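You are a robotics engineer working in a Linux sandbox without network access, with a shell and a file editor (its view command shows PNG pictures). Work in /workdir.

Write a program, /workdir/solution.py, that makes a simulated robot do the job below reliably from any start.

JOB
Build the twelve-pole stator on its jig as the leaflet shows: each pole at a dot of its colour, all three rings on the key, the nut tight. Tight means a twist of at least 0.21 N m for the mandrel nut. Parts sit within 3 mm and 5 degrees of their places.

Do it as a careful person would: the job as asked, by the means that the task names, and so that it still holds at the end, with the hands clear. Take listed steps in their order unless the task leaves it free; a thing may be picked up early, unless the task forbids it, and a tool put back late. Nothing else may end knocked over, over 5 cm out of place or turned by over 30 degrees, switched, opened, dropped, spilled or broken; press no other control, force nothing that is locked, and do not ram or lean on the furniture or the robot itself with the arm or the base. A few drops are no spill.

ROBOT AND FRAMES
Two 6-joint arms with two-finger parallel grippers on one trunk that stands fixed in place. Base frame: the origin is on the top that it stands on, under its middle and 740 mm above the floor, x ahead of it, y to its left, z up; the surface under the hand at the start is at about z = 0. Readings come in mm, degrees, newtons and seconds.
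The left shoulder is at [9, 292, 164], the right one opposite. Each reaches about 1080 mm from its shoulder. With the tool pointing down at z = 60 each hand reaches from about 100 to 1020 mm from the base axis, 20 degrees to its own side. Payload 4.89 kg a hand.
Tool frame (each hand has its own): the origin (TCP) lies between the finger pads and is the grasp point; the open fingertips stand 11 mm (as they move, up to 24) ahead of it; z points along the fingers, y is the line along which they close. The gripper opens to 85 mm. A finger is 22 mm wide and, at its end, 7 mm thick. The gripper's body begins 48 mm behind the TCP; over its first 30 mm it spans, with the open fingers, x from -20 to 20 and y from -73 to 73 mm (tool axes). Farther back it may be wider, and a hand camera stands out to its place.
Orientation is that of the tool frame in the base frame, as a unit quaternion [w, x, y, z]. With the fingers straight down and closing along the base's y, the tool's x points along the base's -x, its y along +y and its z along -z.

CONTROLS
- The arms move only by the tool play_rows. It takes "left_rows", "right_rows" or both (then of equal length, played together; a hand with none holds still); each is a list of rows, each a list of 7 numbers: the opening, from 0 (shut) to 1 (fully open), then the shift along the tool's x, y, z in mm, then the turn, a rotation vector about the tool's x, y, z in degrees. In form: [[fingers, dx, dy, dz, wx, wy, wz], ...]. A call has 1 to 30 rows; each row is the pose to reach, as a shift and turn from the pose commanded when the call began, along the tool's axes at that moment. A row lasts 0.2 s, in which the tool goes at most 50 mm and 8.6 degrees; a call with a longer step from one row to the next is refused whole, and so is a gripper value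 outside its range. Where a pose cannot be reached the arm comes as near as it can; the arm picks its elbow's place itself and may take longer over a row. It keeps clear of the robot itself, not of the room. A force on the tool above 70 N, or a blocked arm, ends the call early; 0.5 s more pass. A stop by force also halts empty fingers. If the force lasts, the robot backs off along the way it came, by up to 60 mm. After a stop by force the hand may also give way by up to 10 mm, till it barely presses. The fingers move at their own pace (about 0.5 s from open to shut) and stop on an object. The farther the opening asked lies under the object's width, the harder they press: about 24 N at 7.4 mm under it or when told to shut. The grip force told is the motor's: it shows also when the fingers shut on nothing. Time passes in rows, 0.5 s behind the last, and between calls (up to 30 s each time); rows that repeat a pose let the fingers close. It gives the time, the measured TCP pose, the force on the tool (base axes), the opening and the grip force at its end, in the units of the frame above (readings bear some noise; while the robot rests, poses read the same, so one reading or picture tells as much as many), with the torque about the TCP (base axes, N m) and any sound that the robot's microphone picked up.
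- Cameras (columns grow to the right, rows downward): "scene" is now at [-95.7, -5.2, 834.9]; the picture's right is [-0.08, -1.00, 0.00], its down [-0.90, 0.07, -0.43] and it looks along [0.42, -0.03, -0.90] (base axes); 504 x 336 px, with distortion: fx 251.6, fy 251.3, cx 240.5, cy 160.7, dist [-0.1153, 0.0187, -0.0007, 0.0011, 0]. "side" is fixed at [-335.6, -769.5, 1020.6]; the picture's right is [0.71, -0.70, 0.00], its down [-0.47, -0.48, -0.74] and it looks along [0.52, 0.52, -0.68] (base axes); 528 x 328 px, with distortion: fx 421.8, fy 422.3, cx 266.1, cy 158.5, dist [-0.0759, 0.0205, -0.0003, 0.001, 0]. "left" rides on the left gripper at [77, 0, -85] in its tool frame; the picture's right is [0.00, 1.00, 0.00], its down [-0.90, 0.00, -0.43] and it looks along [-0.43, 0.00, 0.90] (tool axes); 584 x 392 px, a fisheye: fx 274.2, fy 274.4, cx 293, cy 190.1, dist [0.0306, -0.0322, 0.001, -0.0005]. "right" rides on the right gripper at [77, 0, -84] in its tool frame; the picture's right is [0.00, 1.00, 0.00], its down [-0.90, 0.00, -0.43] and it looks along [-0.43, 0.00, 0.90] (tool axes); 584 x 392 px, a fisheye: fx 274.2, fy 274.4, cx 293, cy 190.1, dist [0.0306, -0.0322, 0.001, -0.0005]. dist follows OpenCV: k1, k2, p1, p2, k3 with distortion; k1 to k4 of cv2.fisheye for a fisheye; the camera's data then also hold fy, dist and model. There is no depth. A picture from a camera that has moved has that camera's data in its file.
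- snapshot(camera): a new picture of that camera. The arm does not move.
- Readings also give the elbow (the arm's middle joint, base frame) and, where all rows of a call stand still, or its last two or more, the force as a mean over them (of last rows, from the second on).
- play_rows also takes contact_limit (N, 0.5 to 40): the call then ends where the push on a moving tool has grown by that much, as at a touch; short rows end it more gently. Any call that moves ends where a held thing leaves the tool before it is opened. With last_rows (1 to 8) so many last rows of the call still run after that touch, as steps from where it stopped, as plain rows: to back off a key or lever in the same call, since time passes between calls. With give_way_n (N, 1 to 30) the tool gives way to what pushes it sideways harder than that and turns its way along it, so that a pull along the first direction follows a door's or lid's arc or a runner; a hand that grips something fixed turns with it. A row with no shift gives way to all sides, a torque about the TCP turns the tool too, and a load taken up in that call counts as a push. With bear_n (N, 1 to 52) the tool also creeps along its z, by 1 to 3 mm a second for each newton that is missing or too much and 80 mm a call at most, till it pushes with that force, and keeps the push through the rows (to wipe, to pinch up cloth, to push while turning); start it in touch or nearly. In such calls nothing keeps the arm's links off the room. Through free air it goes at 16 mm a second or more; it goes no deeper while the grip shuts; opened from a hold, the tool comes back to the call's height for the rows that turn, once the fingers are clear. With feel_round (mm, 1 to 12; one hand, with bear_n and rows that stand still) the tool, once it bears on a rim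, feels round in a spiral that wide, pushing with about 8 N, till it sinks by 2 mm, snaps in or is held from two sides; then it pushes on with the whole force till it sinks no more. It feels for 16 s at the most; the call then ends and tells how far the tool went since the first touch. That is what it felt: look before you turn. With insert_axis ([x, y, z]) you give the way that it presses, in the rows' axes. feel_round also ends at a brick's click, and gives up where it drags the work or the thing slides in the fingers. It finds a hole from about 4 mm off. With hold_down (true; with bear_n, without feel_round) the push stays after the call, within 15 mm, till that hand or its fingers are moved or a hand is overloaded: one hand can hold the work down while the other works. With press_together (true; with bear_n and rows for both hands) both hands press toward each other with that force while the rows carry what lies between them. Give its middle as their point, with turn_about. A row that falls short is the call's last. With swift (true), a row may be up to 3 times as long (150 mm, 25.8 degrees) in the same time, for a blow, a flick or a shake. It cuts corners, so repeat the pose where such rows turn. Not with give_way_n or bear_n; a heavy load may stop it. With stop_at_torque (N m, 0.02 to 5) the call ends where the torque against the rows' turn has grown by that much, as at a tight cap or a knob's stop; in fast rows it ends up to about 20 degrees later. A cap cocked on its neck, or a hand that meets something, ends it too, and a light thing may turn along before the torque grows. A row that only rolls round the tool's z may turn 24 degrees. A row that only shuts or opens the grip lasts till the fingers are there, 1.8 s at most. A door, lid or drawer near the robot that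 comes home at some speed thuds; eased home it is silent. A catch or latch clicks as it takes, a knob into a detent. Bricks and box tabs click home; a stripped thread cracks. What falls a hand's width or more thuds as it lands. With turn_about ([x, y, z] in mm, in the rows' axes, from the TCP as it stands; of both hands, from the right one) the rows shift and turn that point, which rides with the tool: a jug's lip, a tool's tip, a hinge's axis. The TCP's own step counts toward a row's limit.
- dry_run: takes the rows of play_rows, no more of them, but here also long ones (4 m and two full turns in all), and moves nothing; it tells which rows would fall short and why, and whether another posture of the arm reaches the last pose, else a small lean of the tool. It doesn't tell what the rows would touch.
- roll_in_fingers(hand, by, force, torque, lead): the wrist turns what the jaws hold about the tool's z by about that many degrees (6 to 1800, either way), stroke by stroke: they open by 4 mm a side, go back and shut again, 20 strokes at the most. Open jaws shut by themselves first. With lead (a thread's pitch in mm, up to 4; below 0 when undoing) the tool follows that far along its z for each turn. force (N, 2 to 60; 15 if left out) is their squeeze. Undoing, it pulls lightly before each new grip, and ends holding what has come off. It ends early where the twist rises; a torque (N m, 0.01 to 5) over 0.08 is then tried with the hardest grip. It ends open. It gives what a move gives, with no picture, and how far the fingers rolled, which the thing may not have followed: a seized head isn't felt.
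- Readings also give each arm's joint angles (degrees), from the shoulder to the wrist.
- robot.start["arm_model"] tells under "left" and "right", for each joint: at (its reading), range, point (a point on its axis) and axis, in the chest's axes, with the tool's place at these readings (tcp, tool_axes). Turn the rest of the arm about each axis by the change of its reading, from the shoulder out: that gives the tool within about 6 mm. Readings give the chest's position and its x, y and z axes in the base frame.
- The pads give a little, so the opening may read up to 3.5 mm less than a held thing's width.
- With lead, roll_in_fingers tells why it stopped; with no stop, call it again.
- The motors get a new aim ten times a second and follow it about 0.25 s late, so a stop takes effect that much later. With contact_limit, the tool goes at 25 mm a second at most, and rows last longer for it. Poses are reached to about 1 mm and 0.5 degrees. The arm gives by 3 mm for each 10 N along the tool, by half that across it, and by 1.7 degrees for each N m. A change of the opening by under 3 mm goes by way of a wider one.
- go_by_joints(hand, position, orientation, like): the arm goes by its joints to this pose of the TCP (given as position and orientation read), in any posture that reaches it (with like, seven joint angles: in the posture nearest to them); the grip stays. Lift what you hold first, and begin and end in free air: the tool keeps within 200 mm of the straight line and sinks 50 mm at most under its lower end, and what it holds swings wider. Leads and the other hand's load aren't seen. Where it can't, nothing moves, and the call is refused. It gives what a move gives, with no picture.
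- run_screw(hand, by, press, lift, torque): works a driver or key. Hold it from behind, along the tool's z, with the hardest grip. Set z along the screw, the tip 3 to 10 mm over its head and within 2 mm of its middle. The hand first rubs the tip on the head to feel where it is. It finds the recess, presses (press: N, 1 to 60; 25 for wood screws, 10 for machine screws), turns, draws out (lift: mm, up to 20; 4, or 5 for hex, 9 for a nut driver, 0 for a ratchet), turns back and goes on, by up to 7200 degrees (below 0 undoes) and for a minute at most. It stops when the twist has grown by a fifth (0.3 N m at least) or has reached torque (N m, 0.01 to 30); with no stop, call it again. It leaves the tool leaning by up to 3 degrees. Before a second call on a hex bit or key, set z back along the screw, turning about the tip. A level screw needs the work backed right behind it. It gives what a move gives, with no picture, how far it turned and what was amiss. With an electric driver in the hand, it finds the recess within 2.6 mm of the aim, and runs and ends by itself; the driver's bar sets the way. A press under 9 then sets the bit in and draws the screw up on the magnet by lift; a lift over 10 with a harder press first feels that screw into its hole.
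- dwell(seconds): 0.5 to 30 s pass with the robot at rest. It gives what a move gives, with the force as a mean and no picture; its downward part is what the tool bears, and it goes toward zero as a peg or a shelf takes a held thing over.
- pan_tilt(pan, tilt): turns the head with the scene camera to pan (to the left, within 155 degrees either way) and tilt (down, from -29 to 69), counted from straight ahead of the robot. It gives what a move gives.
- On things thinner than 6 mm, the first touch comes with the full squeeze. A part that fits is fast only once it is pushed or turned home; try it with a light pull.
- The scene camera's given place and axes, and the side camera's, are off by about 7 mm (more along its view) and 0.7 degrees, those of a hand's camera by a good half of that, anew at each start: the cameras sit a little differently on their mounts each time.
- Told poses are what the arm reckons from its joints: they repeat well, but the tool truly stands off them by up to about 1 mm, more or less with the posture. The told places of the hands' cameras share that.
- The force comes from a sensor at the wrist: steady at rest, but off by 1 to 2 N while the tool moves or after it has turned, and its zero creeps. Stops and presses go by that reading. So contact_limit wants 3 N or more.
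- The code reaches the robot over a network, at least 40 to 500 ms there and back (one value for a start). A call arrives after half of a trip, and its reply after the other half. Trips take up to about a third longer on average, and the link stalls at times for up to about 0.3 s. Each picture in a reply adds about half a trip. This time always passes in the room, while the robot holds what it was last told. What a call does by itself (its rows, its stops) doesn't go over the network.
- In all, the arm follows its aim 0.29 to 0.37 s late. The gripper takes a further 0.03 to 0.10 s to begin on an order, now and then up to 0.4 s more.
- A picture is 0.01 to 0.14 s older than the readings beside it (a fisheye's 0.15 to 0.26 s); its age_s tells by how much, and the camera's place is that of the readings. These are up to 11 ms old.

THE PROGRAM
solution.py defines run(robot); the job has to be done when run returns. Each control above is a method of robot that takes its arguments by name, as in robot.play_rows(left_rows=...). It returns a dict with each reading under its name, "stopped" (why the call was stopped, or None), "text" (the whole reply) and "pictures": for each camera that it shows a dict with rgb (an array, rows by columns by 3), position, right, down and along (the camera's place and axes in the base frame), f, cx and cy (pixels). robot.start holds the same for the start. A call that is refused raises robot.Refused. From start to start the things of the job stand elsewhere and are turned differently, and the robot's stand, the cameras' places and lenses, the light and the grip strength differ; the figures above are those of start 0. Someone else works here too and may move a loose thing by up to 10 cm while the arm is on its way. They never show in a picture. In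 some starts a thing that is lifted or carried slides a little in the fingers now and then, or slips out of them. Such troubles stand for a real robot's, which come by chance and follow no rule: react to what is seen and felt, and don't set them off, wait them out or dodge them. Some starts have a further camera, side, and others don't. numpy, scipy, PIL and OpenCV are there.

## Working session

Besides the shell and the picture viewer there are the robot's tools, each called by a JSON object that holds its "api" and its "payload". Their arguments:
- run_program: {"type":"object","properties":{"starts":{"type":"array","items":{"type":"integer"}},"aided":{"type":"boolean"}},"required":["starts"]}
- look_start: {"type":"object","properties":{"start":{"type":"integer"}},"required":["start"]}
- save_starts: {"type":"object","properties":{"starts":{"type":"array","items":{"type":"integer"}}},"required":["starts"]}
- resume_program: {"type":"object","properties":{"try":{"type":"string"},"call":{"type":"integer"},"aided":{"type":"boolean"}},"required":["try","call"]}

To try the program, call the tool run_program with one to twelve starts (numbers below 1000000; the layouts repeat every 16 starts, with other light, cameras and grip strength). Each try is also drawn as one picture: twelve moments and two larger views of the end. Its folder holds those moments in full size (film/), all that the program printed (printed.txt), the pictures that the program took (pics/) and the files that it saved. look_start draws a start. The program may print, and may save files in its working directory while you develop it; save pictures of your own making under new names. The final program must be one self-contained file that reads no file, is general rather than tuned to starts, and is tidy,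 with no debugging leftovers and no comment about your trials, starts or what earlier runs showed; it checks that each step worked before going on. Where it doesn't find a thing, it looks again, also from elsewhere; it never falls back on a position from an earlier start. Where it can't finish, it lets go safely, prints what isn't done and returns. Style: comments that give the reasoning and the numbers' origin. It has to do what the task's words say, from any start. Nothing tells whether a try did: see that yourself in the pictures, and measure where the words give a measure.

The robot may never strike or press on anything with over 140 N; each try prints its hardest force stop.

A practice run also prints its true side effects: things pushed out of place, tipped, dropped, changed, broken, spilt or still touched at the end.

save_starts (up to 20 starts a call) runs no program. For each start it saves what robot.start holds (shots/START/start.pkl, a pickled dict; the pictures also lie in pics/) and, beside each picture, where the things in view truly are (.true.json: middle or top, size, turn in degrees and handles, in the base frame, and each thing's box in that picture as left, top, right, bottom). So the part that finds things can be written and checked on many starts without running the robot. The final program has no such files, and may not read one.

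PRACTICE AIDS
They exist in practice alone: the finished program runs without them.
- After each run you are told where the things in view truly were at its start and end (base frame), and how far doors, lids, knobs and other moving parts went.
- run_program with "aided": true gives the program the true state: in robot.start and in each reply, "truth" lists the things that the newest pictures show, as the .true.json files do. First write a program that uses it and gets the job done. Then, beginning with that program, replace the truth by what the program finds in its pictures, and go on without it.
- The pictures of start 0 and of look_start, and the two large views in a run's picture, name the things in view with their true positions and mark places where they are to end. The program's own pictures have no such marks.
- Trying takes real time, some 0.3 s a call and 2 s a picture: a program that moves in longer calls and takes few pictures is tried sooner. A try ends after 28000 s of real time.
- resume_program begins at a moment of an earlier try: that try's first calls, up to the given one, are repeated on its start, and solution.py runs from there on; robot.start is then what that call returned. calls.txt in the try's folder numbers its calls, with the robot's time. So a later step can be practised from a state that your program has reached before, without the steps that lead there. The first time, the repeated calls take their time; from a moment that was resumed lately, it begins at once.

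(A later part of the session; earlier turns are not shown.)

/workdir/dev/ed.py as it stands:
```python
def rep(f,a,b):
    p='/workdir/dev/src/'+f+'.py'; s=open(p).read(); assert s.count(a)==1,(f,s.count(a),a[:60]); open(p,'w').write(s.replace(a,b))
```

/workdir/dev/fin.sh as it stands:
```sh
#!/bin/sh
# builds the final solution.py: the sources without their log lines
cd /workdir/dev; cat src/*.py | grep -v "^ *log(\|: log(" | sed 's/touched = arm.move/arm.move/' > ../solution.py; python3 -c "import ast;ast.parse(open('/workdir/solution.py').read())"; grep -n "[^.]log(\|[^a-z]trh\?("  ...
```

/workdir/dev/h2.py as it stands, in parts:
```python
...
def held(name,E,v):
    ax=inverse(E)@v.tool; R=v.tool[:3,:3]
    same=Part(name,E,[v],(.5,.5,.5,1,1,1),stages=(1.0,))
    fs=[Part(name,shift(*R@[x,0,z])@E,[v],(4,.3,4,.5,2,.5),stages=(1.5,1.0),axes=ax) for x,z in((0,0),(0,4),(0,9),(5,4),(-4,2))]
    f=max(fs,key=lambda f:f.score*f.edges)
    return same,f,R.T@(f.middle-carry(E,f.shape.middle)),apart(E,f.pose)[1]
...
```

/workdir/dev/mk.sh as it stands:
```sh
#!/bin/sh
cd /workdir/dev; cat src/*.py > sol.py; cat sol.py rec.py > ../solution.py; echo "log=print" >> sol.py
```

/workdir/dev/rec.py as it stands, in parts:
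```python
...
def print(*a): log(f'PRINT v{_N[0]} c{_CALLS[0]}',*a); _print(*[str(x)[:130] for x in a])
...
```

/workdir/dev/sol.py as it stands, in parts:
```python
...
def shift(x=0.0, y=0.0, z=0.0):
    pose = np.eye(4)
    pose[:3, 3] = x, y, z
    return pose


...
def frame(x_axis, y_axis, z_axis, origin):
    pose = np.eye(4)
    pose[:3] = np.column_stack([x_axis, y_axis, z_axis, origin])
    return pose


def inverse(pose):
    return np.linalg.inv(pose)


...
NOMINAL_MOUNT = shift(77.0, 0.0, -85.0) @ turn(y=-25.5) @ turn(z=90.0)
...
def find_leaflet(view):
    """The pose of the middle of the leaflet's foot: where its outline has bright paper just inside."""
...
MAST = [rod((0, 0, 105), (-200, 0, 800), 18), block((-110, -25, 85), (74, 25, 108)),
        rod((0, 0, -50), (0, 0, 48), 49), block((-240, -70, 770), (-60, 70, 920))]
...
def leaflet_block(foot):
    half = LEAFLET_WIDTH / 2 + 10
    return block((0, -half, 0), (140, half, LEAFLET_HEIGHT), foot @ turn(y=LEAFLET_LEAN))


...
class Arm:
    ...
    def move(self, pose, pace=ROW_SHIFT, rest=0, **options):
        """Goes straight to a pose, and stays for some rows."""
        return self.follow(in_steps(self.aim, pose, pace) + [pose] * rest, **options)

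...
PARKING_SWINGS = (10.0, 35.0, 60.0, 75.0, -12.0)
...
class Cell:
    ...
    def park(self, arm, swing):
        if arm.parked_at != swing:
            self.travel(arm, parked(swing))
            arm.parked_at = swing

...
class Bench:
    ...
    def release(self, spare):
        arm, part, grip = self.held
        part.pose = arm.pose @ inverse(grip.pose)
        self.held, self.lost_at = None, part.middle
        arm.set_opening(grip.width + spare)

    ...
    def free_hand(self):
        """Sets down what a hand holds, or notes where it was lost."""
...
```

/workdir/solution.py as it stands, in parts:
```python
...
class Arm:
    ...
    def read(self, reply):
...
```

```bash
cd /workdir && cat dev/src/j_job.py; cat dev/rec.py
```

```text
# ---------------------------------------------------------------- building the stator

ATTEMPTS = 24     # for one part; taking it anew counts as one
NUT_PITCH = 1.25  # the stud is M8


class Job:
    def __init__(self, robot):
        self.robot = robot
        self.cell = Cell(robot)
        self.bench = Bench(self.cell)
        self.to_do = {name: list(seats) for name, seats in STEPS.items()}
        self.poles = {}  # those built in, with their seats

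    def build(self):
        for arm in self.cell.arms:
            self.bench.views += self.cell.calibrate(arm)
            self.bench.survey(arm)
        self.bench.take_stock(self.bench.views)
        for _ in range(30):  # 17 parts, and some to build in again
            name = next((name for name, seats in self.to_do.items() if seats), None)
            if name is None:
                return
            arm = self.install(name, self.to_do[name])
            try:
                if name in POLE_COLOURS and self.bench.dropped:
                    self.count_poles(arm)
                if self.poles and name != "nut":  # the nut leaves no room for the knuckles
                    self.true_up(arm)
            except (Setback, self.robot.Refused) as setback:
                print(f"checking the poles: {setback}")

    def install(self, name, seats):
        """Builds one part in, and strikes its seat off the list. Returns the arm that did it."""
        for attempt in range(ATTEMPTS):
            try:
                self.bench.free_hand()
                if attempt % 5 == 4 and self.poles and name != "nut":  # one that was knocked askew may be in the way
                    self.true_up(self.cell.arms[0])
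                part = self.bench.find(name)
                arm, number = self.bench.arms_for(part.middle)[0], self.seat_of(part, seats)
                if number is None:
                    self.bench.pick_up(part, seats)
                    arm, _, grip = self.bench.held
                    if not grip.fit_to_build:
                        continue
                    number = self.put_in(seats)
                else:
                    self.finish_in_place(arm, part, arm.jig @ seats[number])
                part.pose = arm.jig @ seats[number]
                self.bench.lose(part)  # until it is felt and seen in its seat
                self.press(arm, part)
                self.check_by_sight(arm, part)
            except (Setback, self.robot.Refused) as setback:
                print(f"{name}: {setback}")
                continue
            self.bench.built.append(part)
            self.bench.lost_at = None
            seat = seats.pop(number)
            if part.shape is POLE:
                self.poles[part] = seat
            return arm
        raise Impasse(f"the {name} part could not be built in")

    def seat_of(self, part, seats):
        """The number of the seat that a part has dropped into, if any."""
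        for number, seat in enumerate(seats):
            if part.shape is POLE:
                foot = shift(-13, 0, 8)  # of the dovetail, which is 20 mm long
                offset = difference(self.cell.jig @ seat @ foot, part.pose @ foot)
                is_in = abs(offset[2]) < 19 and length(offset[3:]) < 20
            else:
                offset = difference(self.cell.jig @ seat, part.pose)
                is_in = abs(offset[2]) < (7 if part.name == "nut" else 3) and tilt(part.pose) < 12
            if is_in and length(offset[:2]) < 5 and self.bench.doubts(part) < 3:
                return number
        return None

    def finish_in_place(self, arm, part, seat):
        """A part that is nearly in isn't taken out again: a wedged pole would take the hub along."""
        outward, _, height, _, lean, _ = difference(seat, part.pose)
        if part.shape is POLE:
            self.square(arm, seat, shift(outward, 0, max(height, 0)) @ turn(y=lean))
        elif part.name == "nut":
            arm.asked_opening = 42.0
            on_head = self.go_above(arm, seat @ shift(z=height + 12 + fingertip(30)) @ DOWN, 25)
            try:
                if arm.move(on_head, pace=2.5, contact_limit=TOUCH):
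                    raise Setback("a finger met something")
                self.tighten(arm)
            finally:
                arm.move(shift(z=25) @ on_head, pace=10)

    def put_in(self, seats):
        """Brings the held part into one of its seats and lets go. Returns the seat's number."""
        arm, part, _ = self.bench.held
        number, seat = self.bring_over(seats)
        height = arm.aim[2, 3]
        try:
            if part.shape is POLE:
                self.slide_in_pole(seat)
            elif part.name == "nut":
                self.screw_on_nut(seat)
            else:
                self.slide_on_ring(seat)
        finally:
            if self.bench.held and self.bench.has_slipped():  # the fingers may have shut on the mandrel
                self.bench.give_up_grip()
            arm.move(shift(z=height - arm.aim[2, 3]) @ arm.aim, pace=10)
        return number

    def bring_over(self, seats):
        """Carries the held part over one of its seats. Returns which, and its pose as seen from there."""
        arm, part, grip = self.bench.held
        height = 14 + (POLES_TOP if part.shape is POLE else STUD_TOP)  # clear of the poles or the stud, even if it has slid
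        goals = [arm.jig @ seat @ grip.pose for seat in seats]
        for number in np.argsort([apart(arm.pose, goal)[1] for goal in goals]):
            try:
                self.cell.go(arm, shift(z=height - seats[number][2, 3]) @ goals[number], [goals[number]])
            except Unreachable:
                continue
            view = arm.look()
            self.bench.see_held(view)
            return number, jig_seen_in(view, arm.jig) @ seats[number]
        raise Setback("its seat is out of reach")

    def lower(self, pose, pace=CREEP, push=TOUCH):
        """Moves the held part to a pose, or till it meets that push. Returns how far above the pose it ends."""
        arm, _, grip = self.bench.held
        touched = arm.move(pose @ grip.pose, pace=pace, rest=2, contact_limit=push)
        self.bench.feel_held()
        log('  lower', touched, pose[2,3].round(1), difference(pose, arm.pose @ inverse(grip.pose)), arm.force, arm.opening)
        return (arm.pose @ inverse(grip.pose))[2, 3] - pose[2, 3]

    def neighbours(self, seat):
        return [part for part in self.bench.built if part.shape is POLE and 10 < apart(part.pose, seat)[0] < 30]

    def slide_in_pole(self, seat):
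        arm, _, grip = self.bench.held
        # The pole is let go a little above the plate, where the knuckles still clear the stud. The inner
        # pad is wider than the gap between two neighbours, so beside one it has to stay above its top.
        pads = carry(grip.pose, finger_points(grip.width))[:, 2].min()
        release = max(2.5, POLE.height - pads + 1.5 if self.neighbours(seat) else 0)
        # Held outward, the pole's inner flange passes the hub's edge. The dovetail enters 20 mm
        # above the seat, where the slot's mouth catches it from about a millimetre to the side.
        for outward, aside in ((0.7, 0), (0.7, 1.2), (0.7, -1.2), (1.7, 0), (-0.3, 0), (1.2, 2.4), (1.2, -2.4)):
            if (self.lower(seat @ shift(outward, aside, 32), pace=4) < 2
                    and self.lower(seat @ shift(outward, aside, 14)) < 2
                    and self.lower(seat @ shift(outward / 2, aside / 2, release)) < 4):
                self.bench.release(4.0)
                return
            arm.move(shift(z=14) @ arm.aim, pace=5)
        raise Setback("it doesn't go into its slot")

    def slide_on_ring(self, seat):
        arm, part, _ = self.bench.held
        over_key = KEY_TOP - seat[2, 3]
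        # The mandrel's chamfer and the key's pointed end guide a ring that is pushed a little.
        for angle, push in ((0, 9), (0, 16), (4, 16), (-4, 16), (9, 12), (-9, 12), (15, 12), (-15, 12)):
            goal = seat @ turn(z=angle)
            if (self.lower(goal @ shift(z=over_key + 4), pace=4) < 2
                    and self.lower(goal @ shift(z=over_key - 6), push=push) < 2
                    and self.lower(goal @ shift(z=min(5, over_key - 6)), pace=3, push=push) < 2
                    and self.lower(goal @ shift(z=-2), push=push) < 5):
                self.bench.release(4.0 if part.name == "flange" else 9.0)  # the flange's boss lies between the poles
                return
            arm.move(shift(z=over_key + 4) @ goal @ self.bench.held[2].pose, pace=5)
        raise Setback("it doesn't go down over the key")

    def screw_on_nut(self, seat):
        arm, _, _ = self.bench.held
        self.lower(seat @ shift(z=14), pace=3)
        if not 2 < self.lower(seat, pace=1) < 12:  # the stud stands 9 mm above the terminal ring
            raise Setback("it didn't meet the stud")
        self.bench.held, self.bench.lost_at = None, seat[:3, 3]  # rolling ends with open fingers
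        self.tighten(arm)

    @staticmethod
    def tighten(arm):
        for _ in range(5):  # it takes some six turns
            if arm.roll(900, NUT_PITCH, torque=0.27):  # the job asks for 0.21 N m
                arm.roll(20, NUT_PITCH, torque=0.35)   # for a margin; the pads hold little more
                return
        raise Setback("it doesn't get tight")

    def go_above(self, arm, tool, height):
        """Brings the fingers over a pose, whichever way round is nearer. Returns the pose chosen."""
        for pose in sorted((tool, tool @ turn(z=180)), key=lambda pose: apart(arm.pose, pose)[1]):
            try:
                self.cell.go(arm, shift(z=height) @ pose, [pose])
                return pose
            except Unreachable:
                continue
        raise Unreachable("the seat is out of reach")

    def press(self, arm, part):
        """Pushes a part home with both fingertips, and checks that it then stands as high as it should."""
        # The tips land on a pole's two flanges, or beside the mandrel, clear of the key and the terminal posts.
        arm.asked_opening = 12.0 if part.name in (*POLE_COLOURS, "nut") else 27.0
        across = turn(z=90) if part.shape is POLE else np.eye(4)
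        give = 0.5  # of the fingers, under this push
        on_top = part.pose @ across @ shift(z=part.shape.height + fingertip(arm.asked_opening) - give) @ DOWN
        on_top = self.go_above(arm, on_top, 18)
        arm.move(shift(z=-3) @ on_top, pace=2, rest=2, contact_limit=12)
        proud = arm.pose[2, 3] - on_top[2, 3]
        log('  press', round(proud, 1), arm.force)
        arm.move(shift(z=18) @ on_top, pace=10)
        if abs(proud) > 2.0:  # the job allows 3 mm, and the arm may be off by 1
            raise Setback(f"it stands {proud:.1f} mm off its height")

    def views_from_above(self, arm):
        """Views straight down on the mandrel, each with the hand's shadow on another side."""
        arm.asked_opening, top = FULL_OPENING, carry(arm.jig, [0, 0, POLES_TOP])
        now = heading(arm.pose) + 180
        views = filter(None, (self.cell.view_from(arm, [looking_at(top, 165, now + yaw, 15.5, 10)])
                              for yaw in (0, 80, -80, 160)))
        first = next(views, None)
        if first is None:
            raise Unreachable("there is no view from above")
        return itertools.chain([first], views)

    def check_by_sight(self, arm, part):
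        for view in self.views_from_above(arm):
            if shows_in_seat(part, view):
                return
        raise Setback("it doesn't show in its seat")

    def count_poles(self, arm):
        """A mishap can push a pole out of its slot. Any that has gone is put back on the list."""
        gone = list(self.poles)
        for view in self.views_from_above(arm):
            gone = [part for part in gone if not shows_in_seat(part, view)]
            if not gone:
                return
        for part in gone:
            print(f"{part.name}: it has left its seat")
            self.to_do[part.name].append(self.poles.pop(part))
            self.bench.built.remove(part)
            self.bench.lost_at = part.middle

    def true_up(self, arm):
        """A dovetail's play lets a pole twist by 6 degrees, more than the job allows. This squares any that has."""
        for _ in range(8):
            views = []
            for allowed, view in zip((2.2, 2.7), self.views_from_above(arm)):  # a view tells a twist to about a degree
                views.append(view)
                twists = {part: twist_of(part.name, arm.jig @ seat, views) for part, seat in self.poles.items()}
                log('  twists', view.n, list(twists.values()), [tr(arm.jig @ seat).split('yaw')[-1] for seat in self.poles.values()] if max(map(abs, twists.values())) > allowed else '')
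                worst = max(twists, key=lambda part: abs(twists[part]))
                if abs(twists[worst]) < allowed:
                    return
            self.square(arm, arm.jig @ self.poles[worst], twisted(twists[worst]))

    def square(self, arm, seat, error):
        """Takes a pole that is off its seat by the top of its outer flange, and sets it straight."""
        arm.asked_opening = 12.0
        pinch = shift(9.6, 0, 37.5 + fingertip(2)) @ turn(z=90) @ DOWN  # a millimetre above the bobbin's bridge
        tool = self.go_above(arm, seat @ error @ pinch, 12)
        goal = seat @ inverse(seat @ error) @ tool
        arm.move(tool, pace=CREEP, rest=2, contact_limit=TOUCH)
        if arm.pose[2, 3] < tool[2, 3] + 2:
            arm.set_opening(0)
            log('  pinch', arm.opening, arm.force, tr(seat))
            arm.move(shift(z=tool[2, 3] - goal[2, 3]) @ goal, pace=1, rest=2)
            if error[2, 3] > 1:
                arm.move(goal, pace=CREEP, contact_limit=15)
            log('  turned', arm.opening, arm.force, tr(seat))
            arm.set_opening(12.0)
        arm.move(shift(z=tool[2, 3] + 12 - arm.aim[2, 3]) @ arm.aim, pace=6)

    def withdraw(self):
        """Leaves nothing in the hands, and the hands clear of the work."""
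        for _ in range(3):
            try:
                self.bench.free_hand()
                for arm in sorted(self.cell.arms, key=lambda arm: arm.pose[2, 3]):
                    self.cell.park(arm, PARKING_SWINGS[0])
                return
            except (Setback, Impasse, self.robot.Refused):
                if self.bench.held:  # it is set down on whatever is under it
                    arm = self.bench.held[0]
                    arm.move(shift(z=-arm.aim[2, 3]) @ arm.aim, pace=3, contact_limit=3)
                    self.bench.release(11)


def run(robot):
    job = Job(robot)
    try:
        job.build()
    except (Setback, Impasse, robot.Refused) as reason:
        print(f"Stopped: {reason}.")
    job.withdraw()
    left = [f"{len(seats)} x {name}" + " pole" * (name in POLE_COLOURS) for name, seats in job.to_do.items() if seats]
    print("Not built in: " + ", ".join(left) if left else "The stator is built and its nut is tight.")

# ---- dev only
import pickle as _pk, time as _time
np.set_printoptions(precision=2,suppress=True,linewidth=170)
_T=[None]; _N=[0]; TAG=['']
def _save(v,robot_truth=None):
    d=dict(v.__dict__); d['rgb']=v.raw; del d['raw']; d['truth']=robot_truth
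    _pk.dump(d,open(f'v{_N[0]:03d}_{TAG[0]}.pkl','wb')); _N[0]+=1
_vi=View.__init__
def _vi2(self,picture,*a,**k): _vi(self,picture,*a,**k); self.raw=np.asarray(picture['rgb'],np.uint8)
View.__init__=_vi2
_look=Arm.look
def _look2(self,*a):
    v=_look(self,*a); v.hand=self.hand; v.n=_N[0]; _save(v,_T[0]); return v
Arm.look=_look2
_LOG=open('log.txt','w')
def log(*a): print(*a,file=_LOG,flush=True)

def _wrap(cls,name,after=None):
    f=getattr(cls,name)
    def g(self,*a,**k):
        old=TAG[0]; TAG[0]={'calibrate':'cal'}.get(name,name)
        try: r=f(self,*a,**k)
        finally: TAG[0]=old
        if after: after(self,r,*a)
        return r
    setattr(cls,name,g)
_CALLS=[0]
def _truth(arm,p):
    T=_T[0]
    if not T: return ''
    t=min(T,key=lambda t:length(t['centre']-p.middle)); return f"true {t['name']} {t['centre']} y{t['yaw']} t{t['tilt']}"
_wrap(Cell,'calibrate',lambda s,r,arm:(_pk.dump((arm.mount,arm.jig),open(f'mount_{arm.hand}.pkl','wb')),log(arm.hand,difference(NOMINAL_MOUNT,arm.mount),arm.jig[:3,3],round(heading(arm.jig),2))))
_wrap(Bench,'survey'); _wrap(Bench,'search_round'); _wrap(Job,'bring_over')
_wrap(Job,'check_by_sight'); _wrap(Job,'true_up')
_wrap(Bench,'take_stock',lambda s,r,*a:log('stock',len(s.parts),'; '.join(f'{p.name[:4]} {p.middle[0]:.0f},{p.middle[1]:.0f} t{tilt(p.pose):.0f} m{p.merit:.1f}' for p in s.parts)))
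_wrap(Bench,'inspect',lambda s,r,arm,p:log(f'INSPECT v{_N[0]} c{_CALLS[0]} cpu{_time.process_time():.0f}',arm.hand,p.name,p.middle,round(heading(p.pose)),round(tilt(p.pose)),_truth(arm,p)))
_wrap(Bench,'grasp',lambda s,r,arm,p,g,v:log(f'  grasp c{_CALLS[0]}',g.pose[:3,3],'slant',round(slant(g.pose)),round(slant(arm.pose)),g.width,g.opening,g.fit_to_build))
_wrap(Bench,'set_down',lambda s,r:log(f'  set down c{_CALLS[0]}',s.parts[0].middle))
_print=print
def log(*a): _print(*a,file=_LOG,flush=True)
def print(*a): log(f'PRINT v{_N[0]} c{_CALLS[0]}',*a); _print(*[str(x)[:130] for x in a])
class _Count:
    def __init__(s,r): s._r=r
    def __getattr__(s,n):
        f=getattr(s._r,n)
        if n in('start','Refused'): return f
        def g(*a,**k):
            _CALLS[0]+=1; r=f(*a,**k); t=r.get('text',''); _T[0]=r.get('truth') or _T[0]
            if 'heard' in t: log('   HEARD',_CALLS[0],t[t.index('heard'):][:60].split(chr(10))[0])
            return r
        return g
_run=run
def run(robot): _run(_Count(robot)); log('END cpu',round(_time.process_time()))

def trh(s,view):
    if not _T[0] or not s.held: return f'v{view.n}'
    arm,p,g=s.held; e=view.tool@inverse(g.pose); h={'terminal ring':18,'star ring':10,'flange':18}.get(p.name,p.shape.height)
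    m=carry(e,[-1.18*(p.shape is POLE),0,h/2]); t=min(_T[0],key=lambda t:length(t['centre']-m))
    return f"TRUE v{view.n} {(view.tool[:3,:3].T@(t['centre']-m)).round(1)} yaw {round(wrap(t['yaw']+90*(p.shape is not POLE)-heading(e)))} t{t['tilt']}"

def tr(seat):
    if not _T[0]: return ''
    m=carry(seat,[-1.18,0,20.7]); t=min(_T[0],key=lambda t:length(t['centre']-m))
    return f"T {(seat[:3,:3].T@(t['centre']-m)).round(1)} yaw {round(wrap(t['yaw']-heading(seat)))} t{t['tilt']}"
_wrap(Bench,'note_best',lambda s,r,*a:log(f'comb v{_N[0]}',[(p.name,p.middle.round(),round(tilt(p.pose)),round(float(p.merit),2),_truth(0,p)) for p in s.parts[:1]]))
```

```bash
cd /workdir/dev && python3 - <<'E'
from ed import rep
rep('j_job','''        for _ in range(3):
            try:
                self.bench.free_hand()
                for arm in sorted(self.cell.arms, key=lambda arm: arm.pose[2, 3]):
                    self.cell.park(arm, PARKING_SWINGS[0])
                return
            except (Setback, Impasse, self.robot.Refused):
                if self.bench.held:  # it is set down on whatever is under it
                    arm = self.bench.held[0]
                    arm.move(shift(z=-arm.aim[2, 3]) @ arm.aim, pace=3, contact_limit=3)
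                    self.bench.release(11)
''','''        for attempt in range(3):
            try:
                if attempt and self.bench.held:  # with no better place, it is set down on whatever is under it
                    arm = self.bench.held[0]
                    arm.move(shift(z=-arm.aim[2, 3]) @ arm.aim, pace=3, contact_limit=3)
                    self.bench.release(11)
                self.bench.free_hand()
                for arm in sorted(self.cell.arms, key=lambda arm: arm.pose[2, 3]):
                    self.cell.park(arm, PARKING_SWINGS[0])
                return
            except (Setback, Impasse, self.robot.Refused) as setback:
                print(f"withdrawing: {setback}")
''')
rep('g_cell','''        self.leaflet = find_leaflet(self.fixed_view(robot.start["pictures"]["scene"]))
        self.fixtures = MAST + [leaflet_block(self.leaflet)]
        self.jig = None

    @staticmethod
    def fixed_view(picture):
        return View(picture, frame(picture["right"], picture["down"], picture["along"], picture["position"]))
''','''        scene = robot.start["pictures"]["scene"]
        self.fixtures = MAST + [leaflet_block(find_leaflet(View(scene, told_camera(scene))))]
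        self.jig = None
''')
rep('f_arm','''tool = frame(picture["right"], picture["down"], picture["along"], picture["position"]) @ inverse(NOMINAL_MOUNT)''','''tool = told_camera(picture) @ inverse(NOMINAL_MOUNT)''')
rep('c_view','''class View:''','''def told_camera(picture):
    return frame(picture["right"], picture["down"], picture["along"], picture["position"])


class View:''')
E
grep -n "\.leaflet\|cell\.robot\|self\.robot" src/*.py | head -20; for f in src/*.py; do echo "== $f: head $(head -c 40 $f | tr '\n' '|') tail $(tail -c 20 $f | tr '\n' '|')"; done
```

```text
src/f_arm.py:111:        self.robot, self.hand = robot, hand
src/f_arm.py:276:            self.read(self.robot.play_rows(**self.rows(part), **options))
src/f_arm.py:293:        answer = self.robot.dry_run(**self.rows(poses))["text"]
src/f_arm.py:305:            self.read(self.robot.go_by_joints(hand=self.hand, position=self.aim[:3, 3].tolist(), orientation=[w, x, y, z],
src/f_arm.py:307:        except self.robot.Refused as refusal:
src/f_arm.py:320:        self.read(self.robot.roll_in_fingers(hand=self.hand, by=by, lead=lead, torque=torque))
src/f_arm.py:326:        picture = self.robot.snapshot(camera=self.hand)["pictures"][self.hand]
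src/g_cell.py:16:        self.robot = robot
src/j_job.py:10:        self.robot = robot
src/j_job.py:31:            except (Setback, self.robot.Refused) as setback:
src/j_job.py:55:            except (Setback, self.robot.Refused) as setback:
src/j_job.py:284:            except (Setback, Impasse, self.robot.Refused) as setback:
== src/a_head.py: head """Builds the twelve-pole stator on its  tail , float(z))], -1)|||
== src/b_shapes.py: head # -------------------------------------- tail : [shift(z=72.8)]}||
== src/c_view.py: head # -------------------------------------- tail (len(gains) + 3))|||
== src/d_jig.py: head # -------------------------------------- tail )|    return foot|||
== src/e_parts.py: head # -------------------------------------- tail t.pose), (3, 5)))|||
== src/f_arm.py: head # -------------------------------------- tail istance])) @ pose|||
== src/g_cell.py: head # -------------------------------------- tail g was not found")|||
== src/h_grips.py: head # -------------------------------------- tail         yield tool||
== src/i_bench.py: head |# ------------------------------------- tail     self.set_down()|
== src/j_job.py: head |# ------------------------------------- tail its nut is tight.")|
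```

```bash
cd /workdir/dev && python3 - <<'E'
from ed import rep
import glob
rep('g_cell','''        self.robot = robot
''','')
for f in sorted(glob.glob('src/*.py')):
    s=open(f).read().strip('\n')+'\n'
    if 'j_job' not in f: s+='\n\n'
    open(f,'w').write(s)
E
sh fin.sh; cd ..; python3 - <<'E'
import ast,re,collections
src=open('/workdir/solution.py').read()
t=ast.parse(src)
names=collections.Counter(re.findall(r'[A-Za-z_]\w*',re.sub(r'#.*','',re.sub(r'"""[\s\S]*?"""','',src))))
for n in ast.walk(t):
    if isinstance(n,(ast.FunctionDef,ast.ClassDef)) and names[n.name]<2: print('unused def',n.name)
    if isinstance(n,ast.FunctionDef):
        used={x.id for x in ast.walk(n) if isinstance(x,ast.Name) and isinstance(x.ctx,ast.Load)}
        for x in ast.walk(n):
            if isinstance(x,ast.Name) and isinstance(x.ctx,ast.Store) and x.id not in used and x.id!='_': print('unused local',n.name,x.id)
        for a in n.args.args:
            if a.arg not in used and a.arg!='self': print('unused arg',n.name,a.arg)
for n in t.body:
    if isinstance(n,ast.Assign):
        for x in ast.walk(n):
            if isinstance(x,ast.Name) and isinstance(x.ctx,ast.Store) and names[x.id]<2: print('unused const',x.id)
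attrs=collections.Counter((x.attr,type(x.ctx).__name__) for x in ast.walk(t) if isinstance(x,ast.Attribute))
print([a for (a,c) in attrs if c=='Store' and (a,'Load') not in attrs])
print([ (i+1,len(l)) for i,l in enumerate(src.split('\n')) if len(l)>125])
E
sh dev/mk.sh
```

```text
unused def run
[]
[(1185, 127), (1474, 128), (1755, 132)]
```

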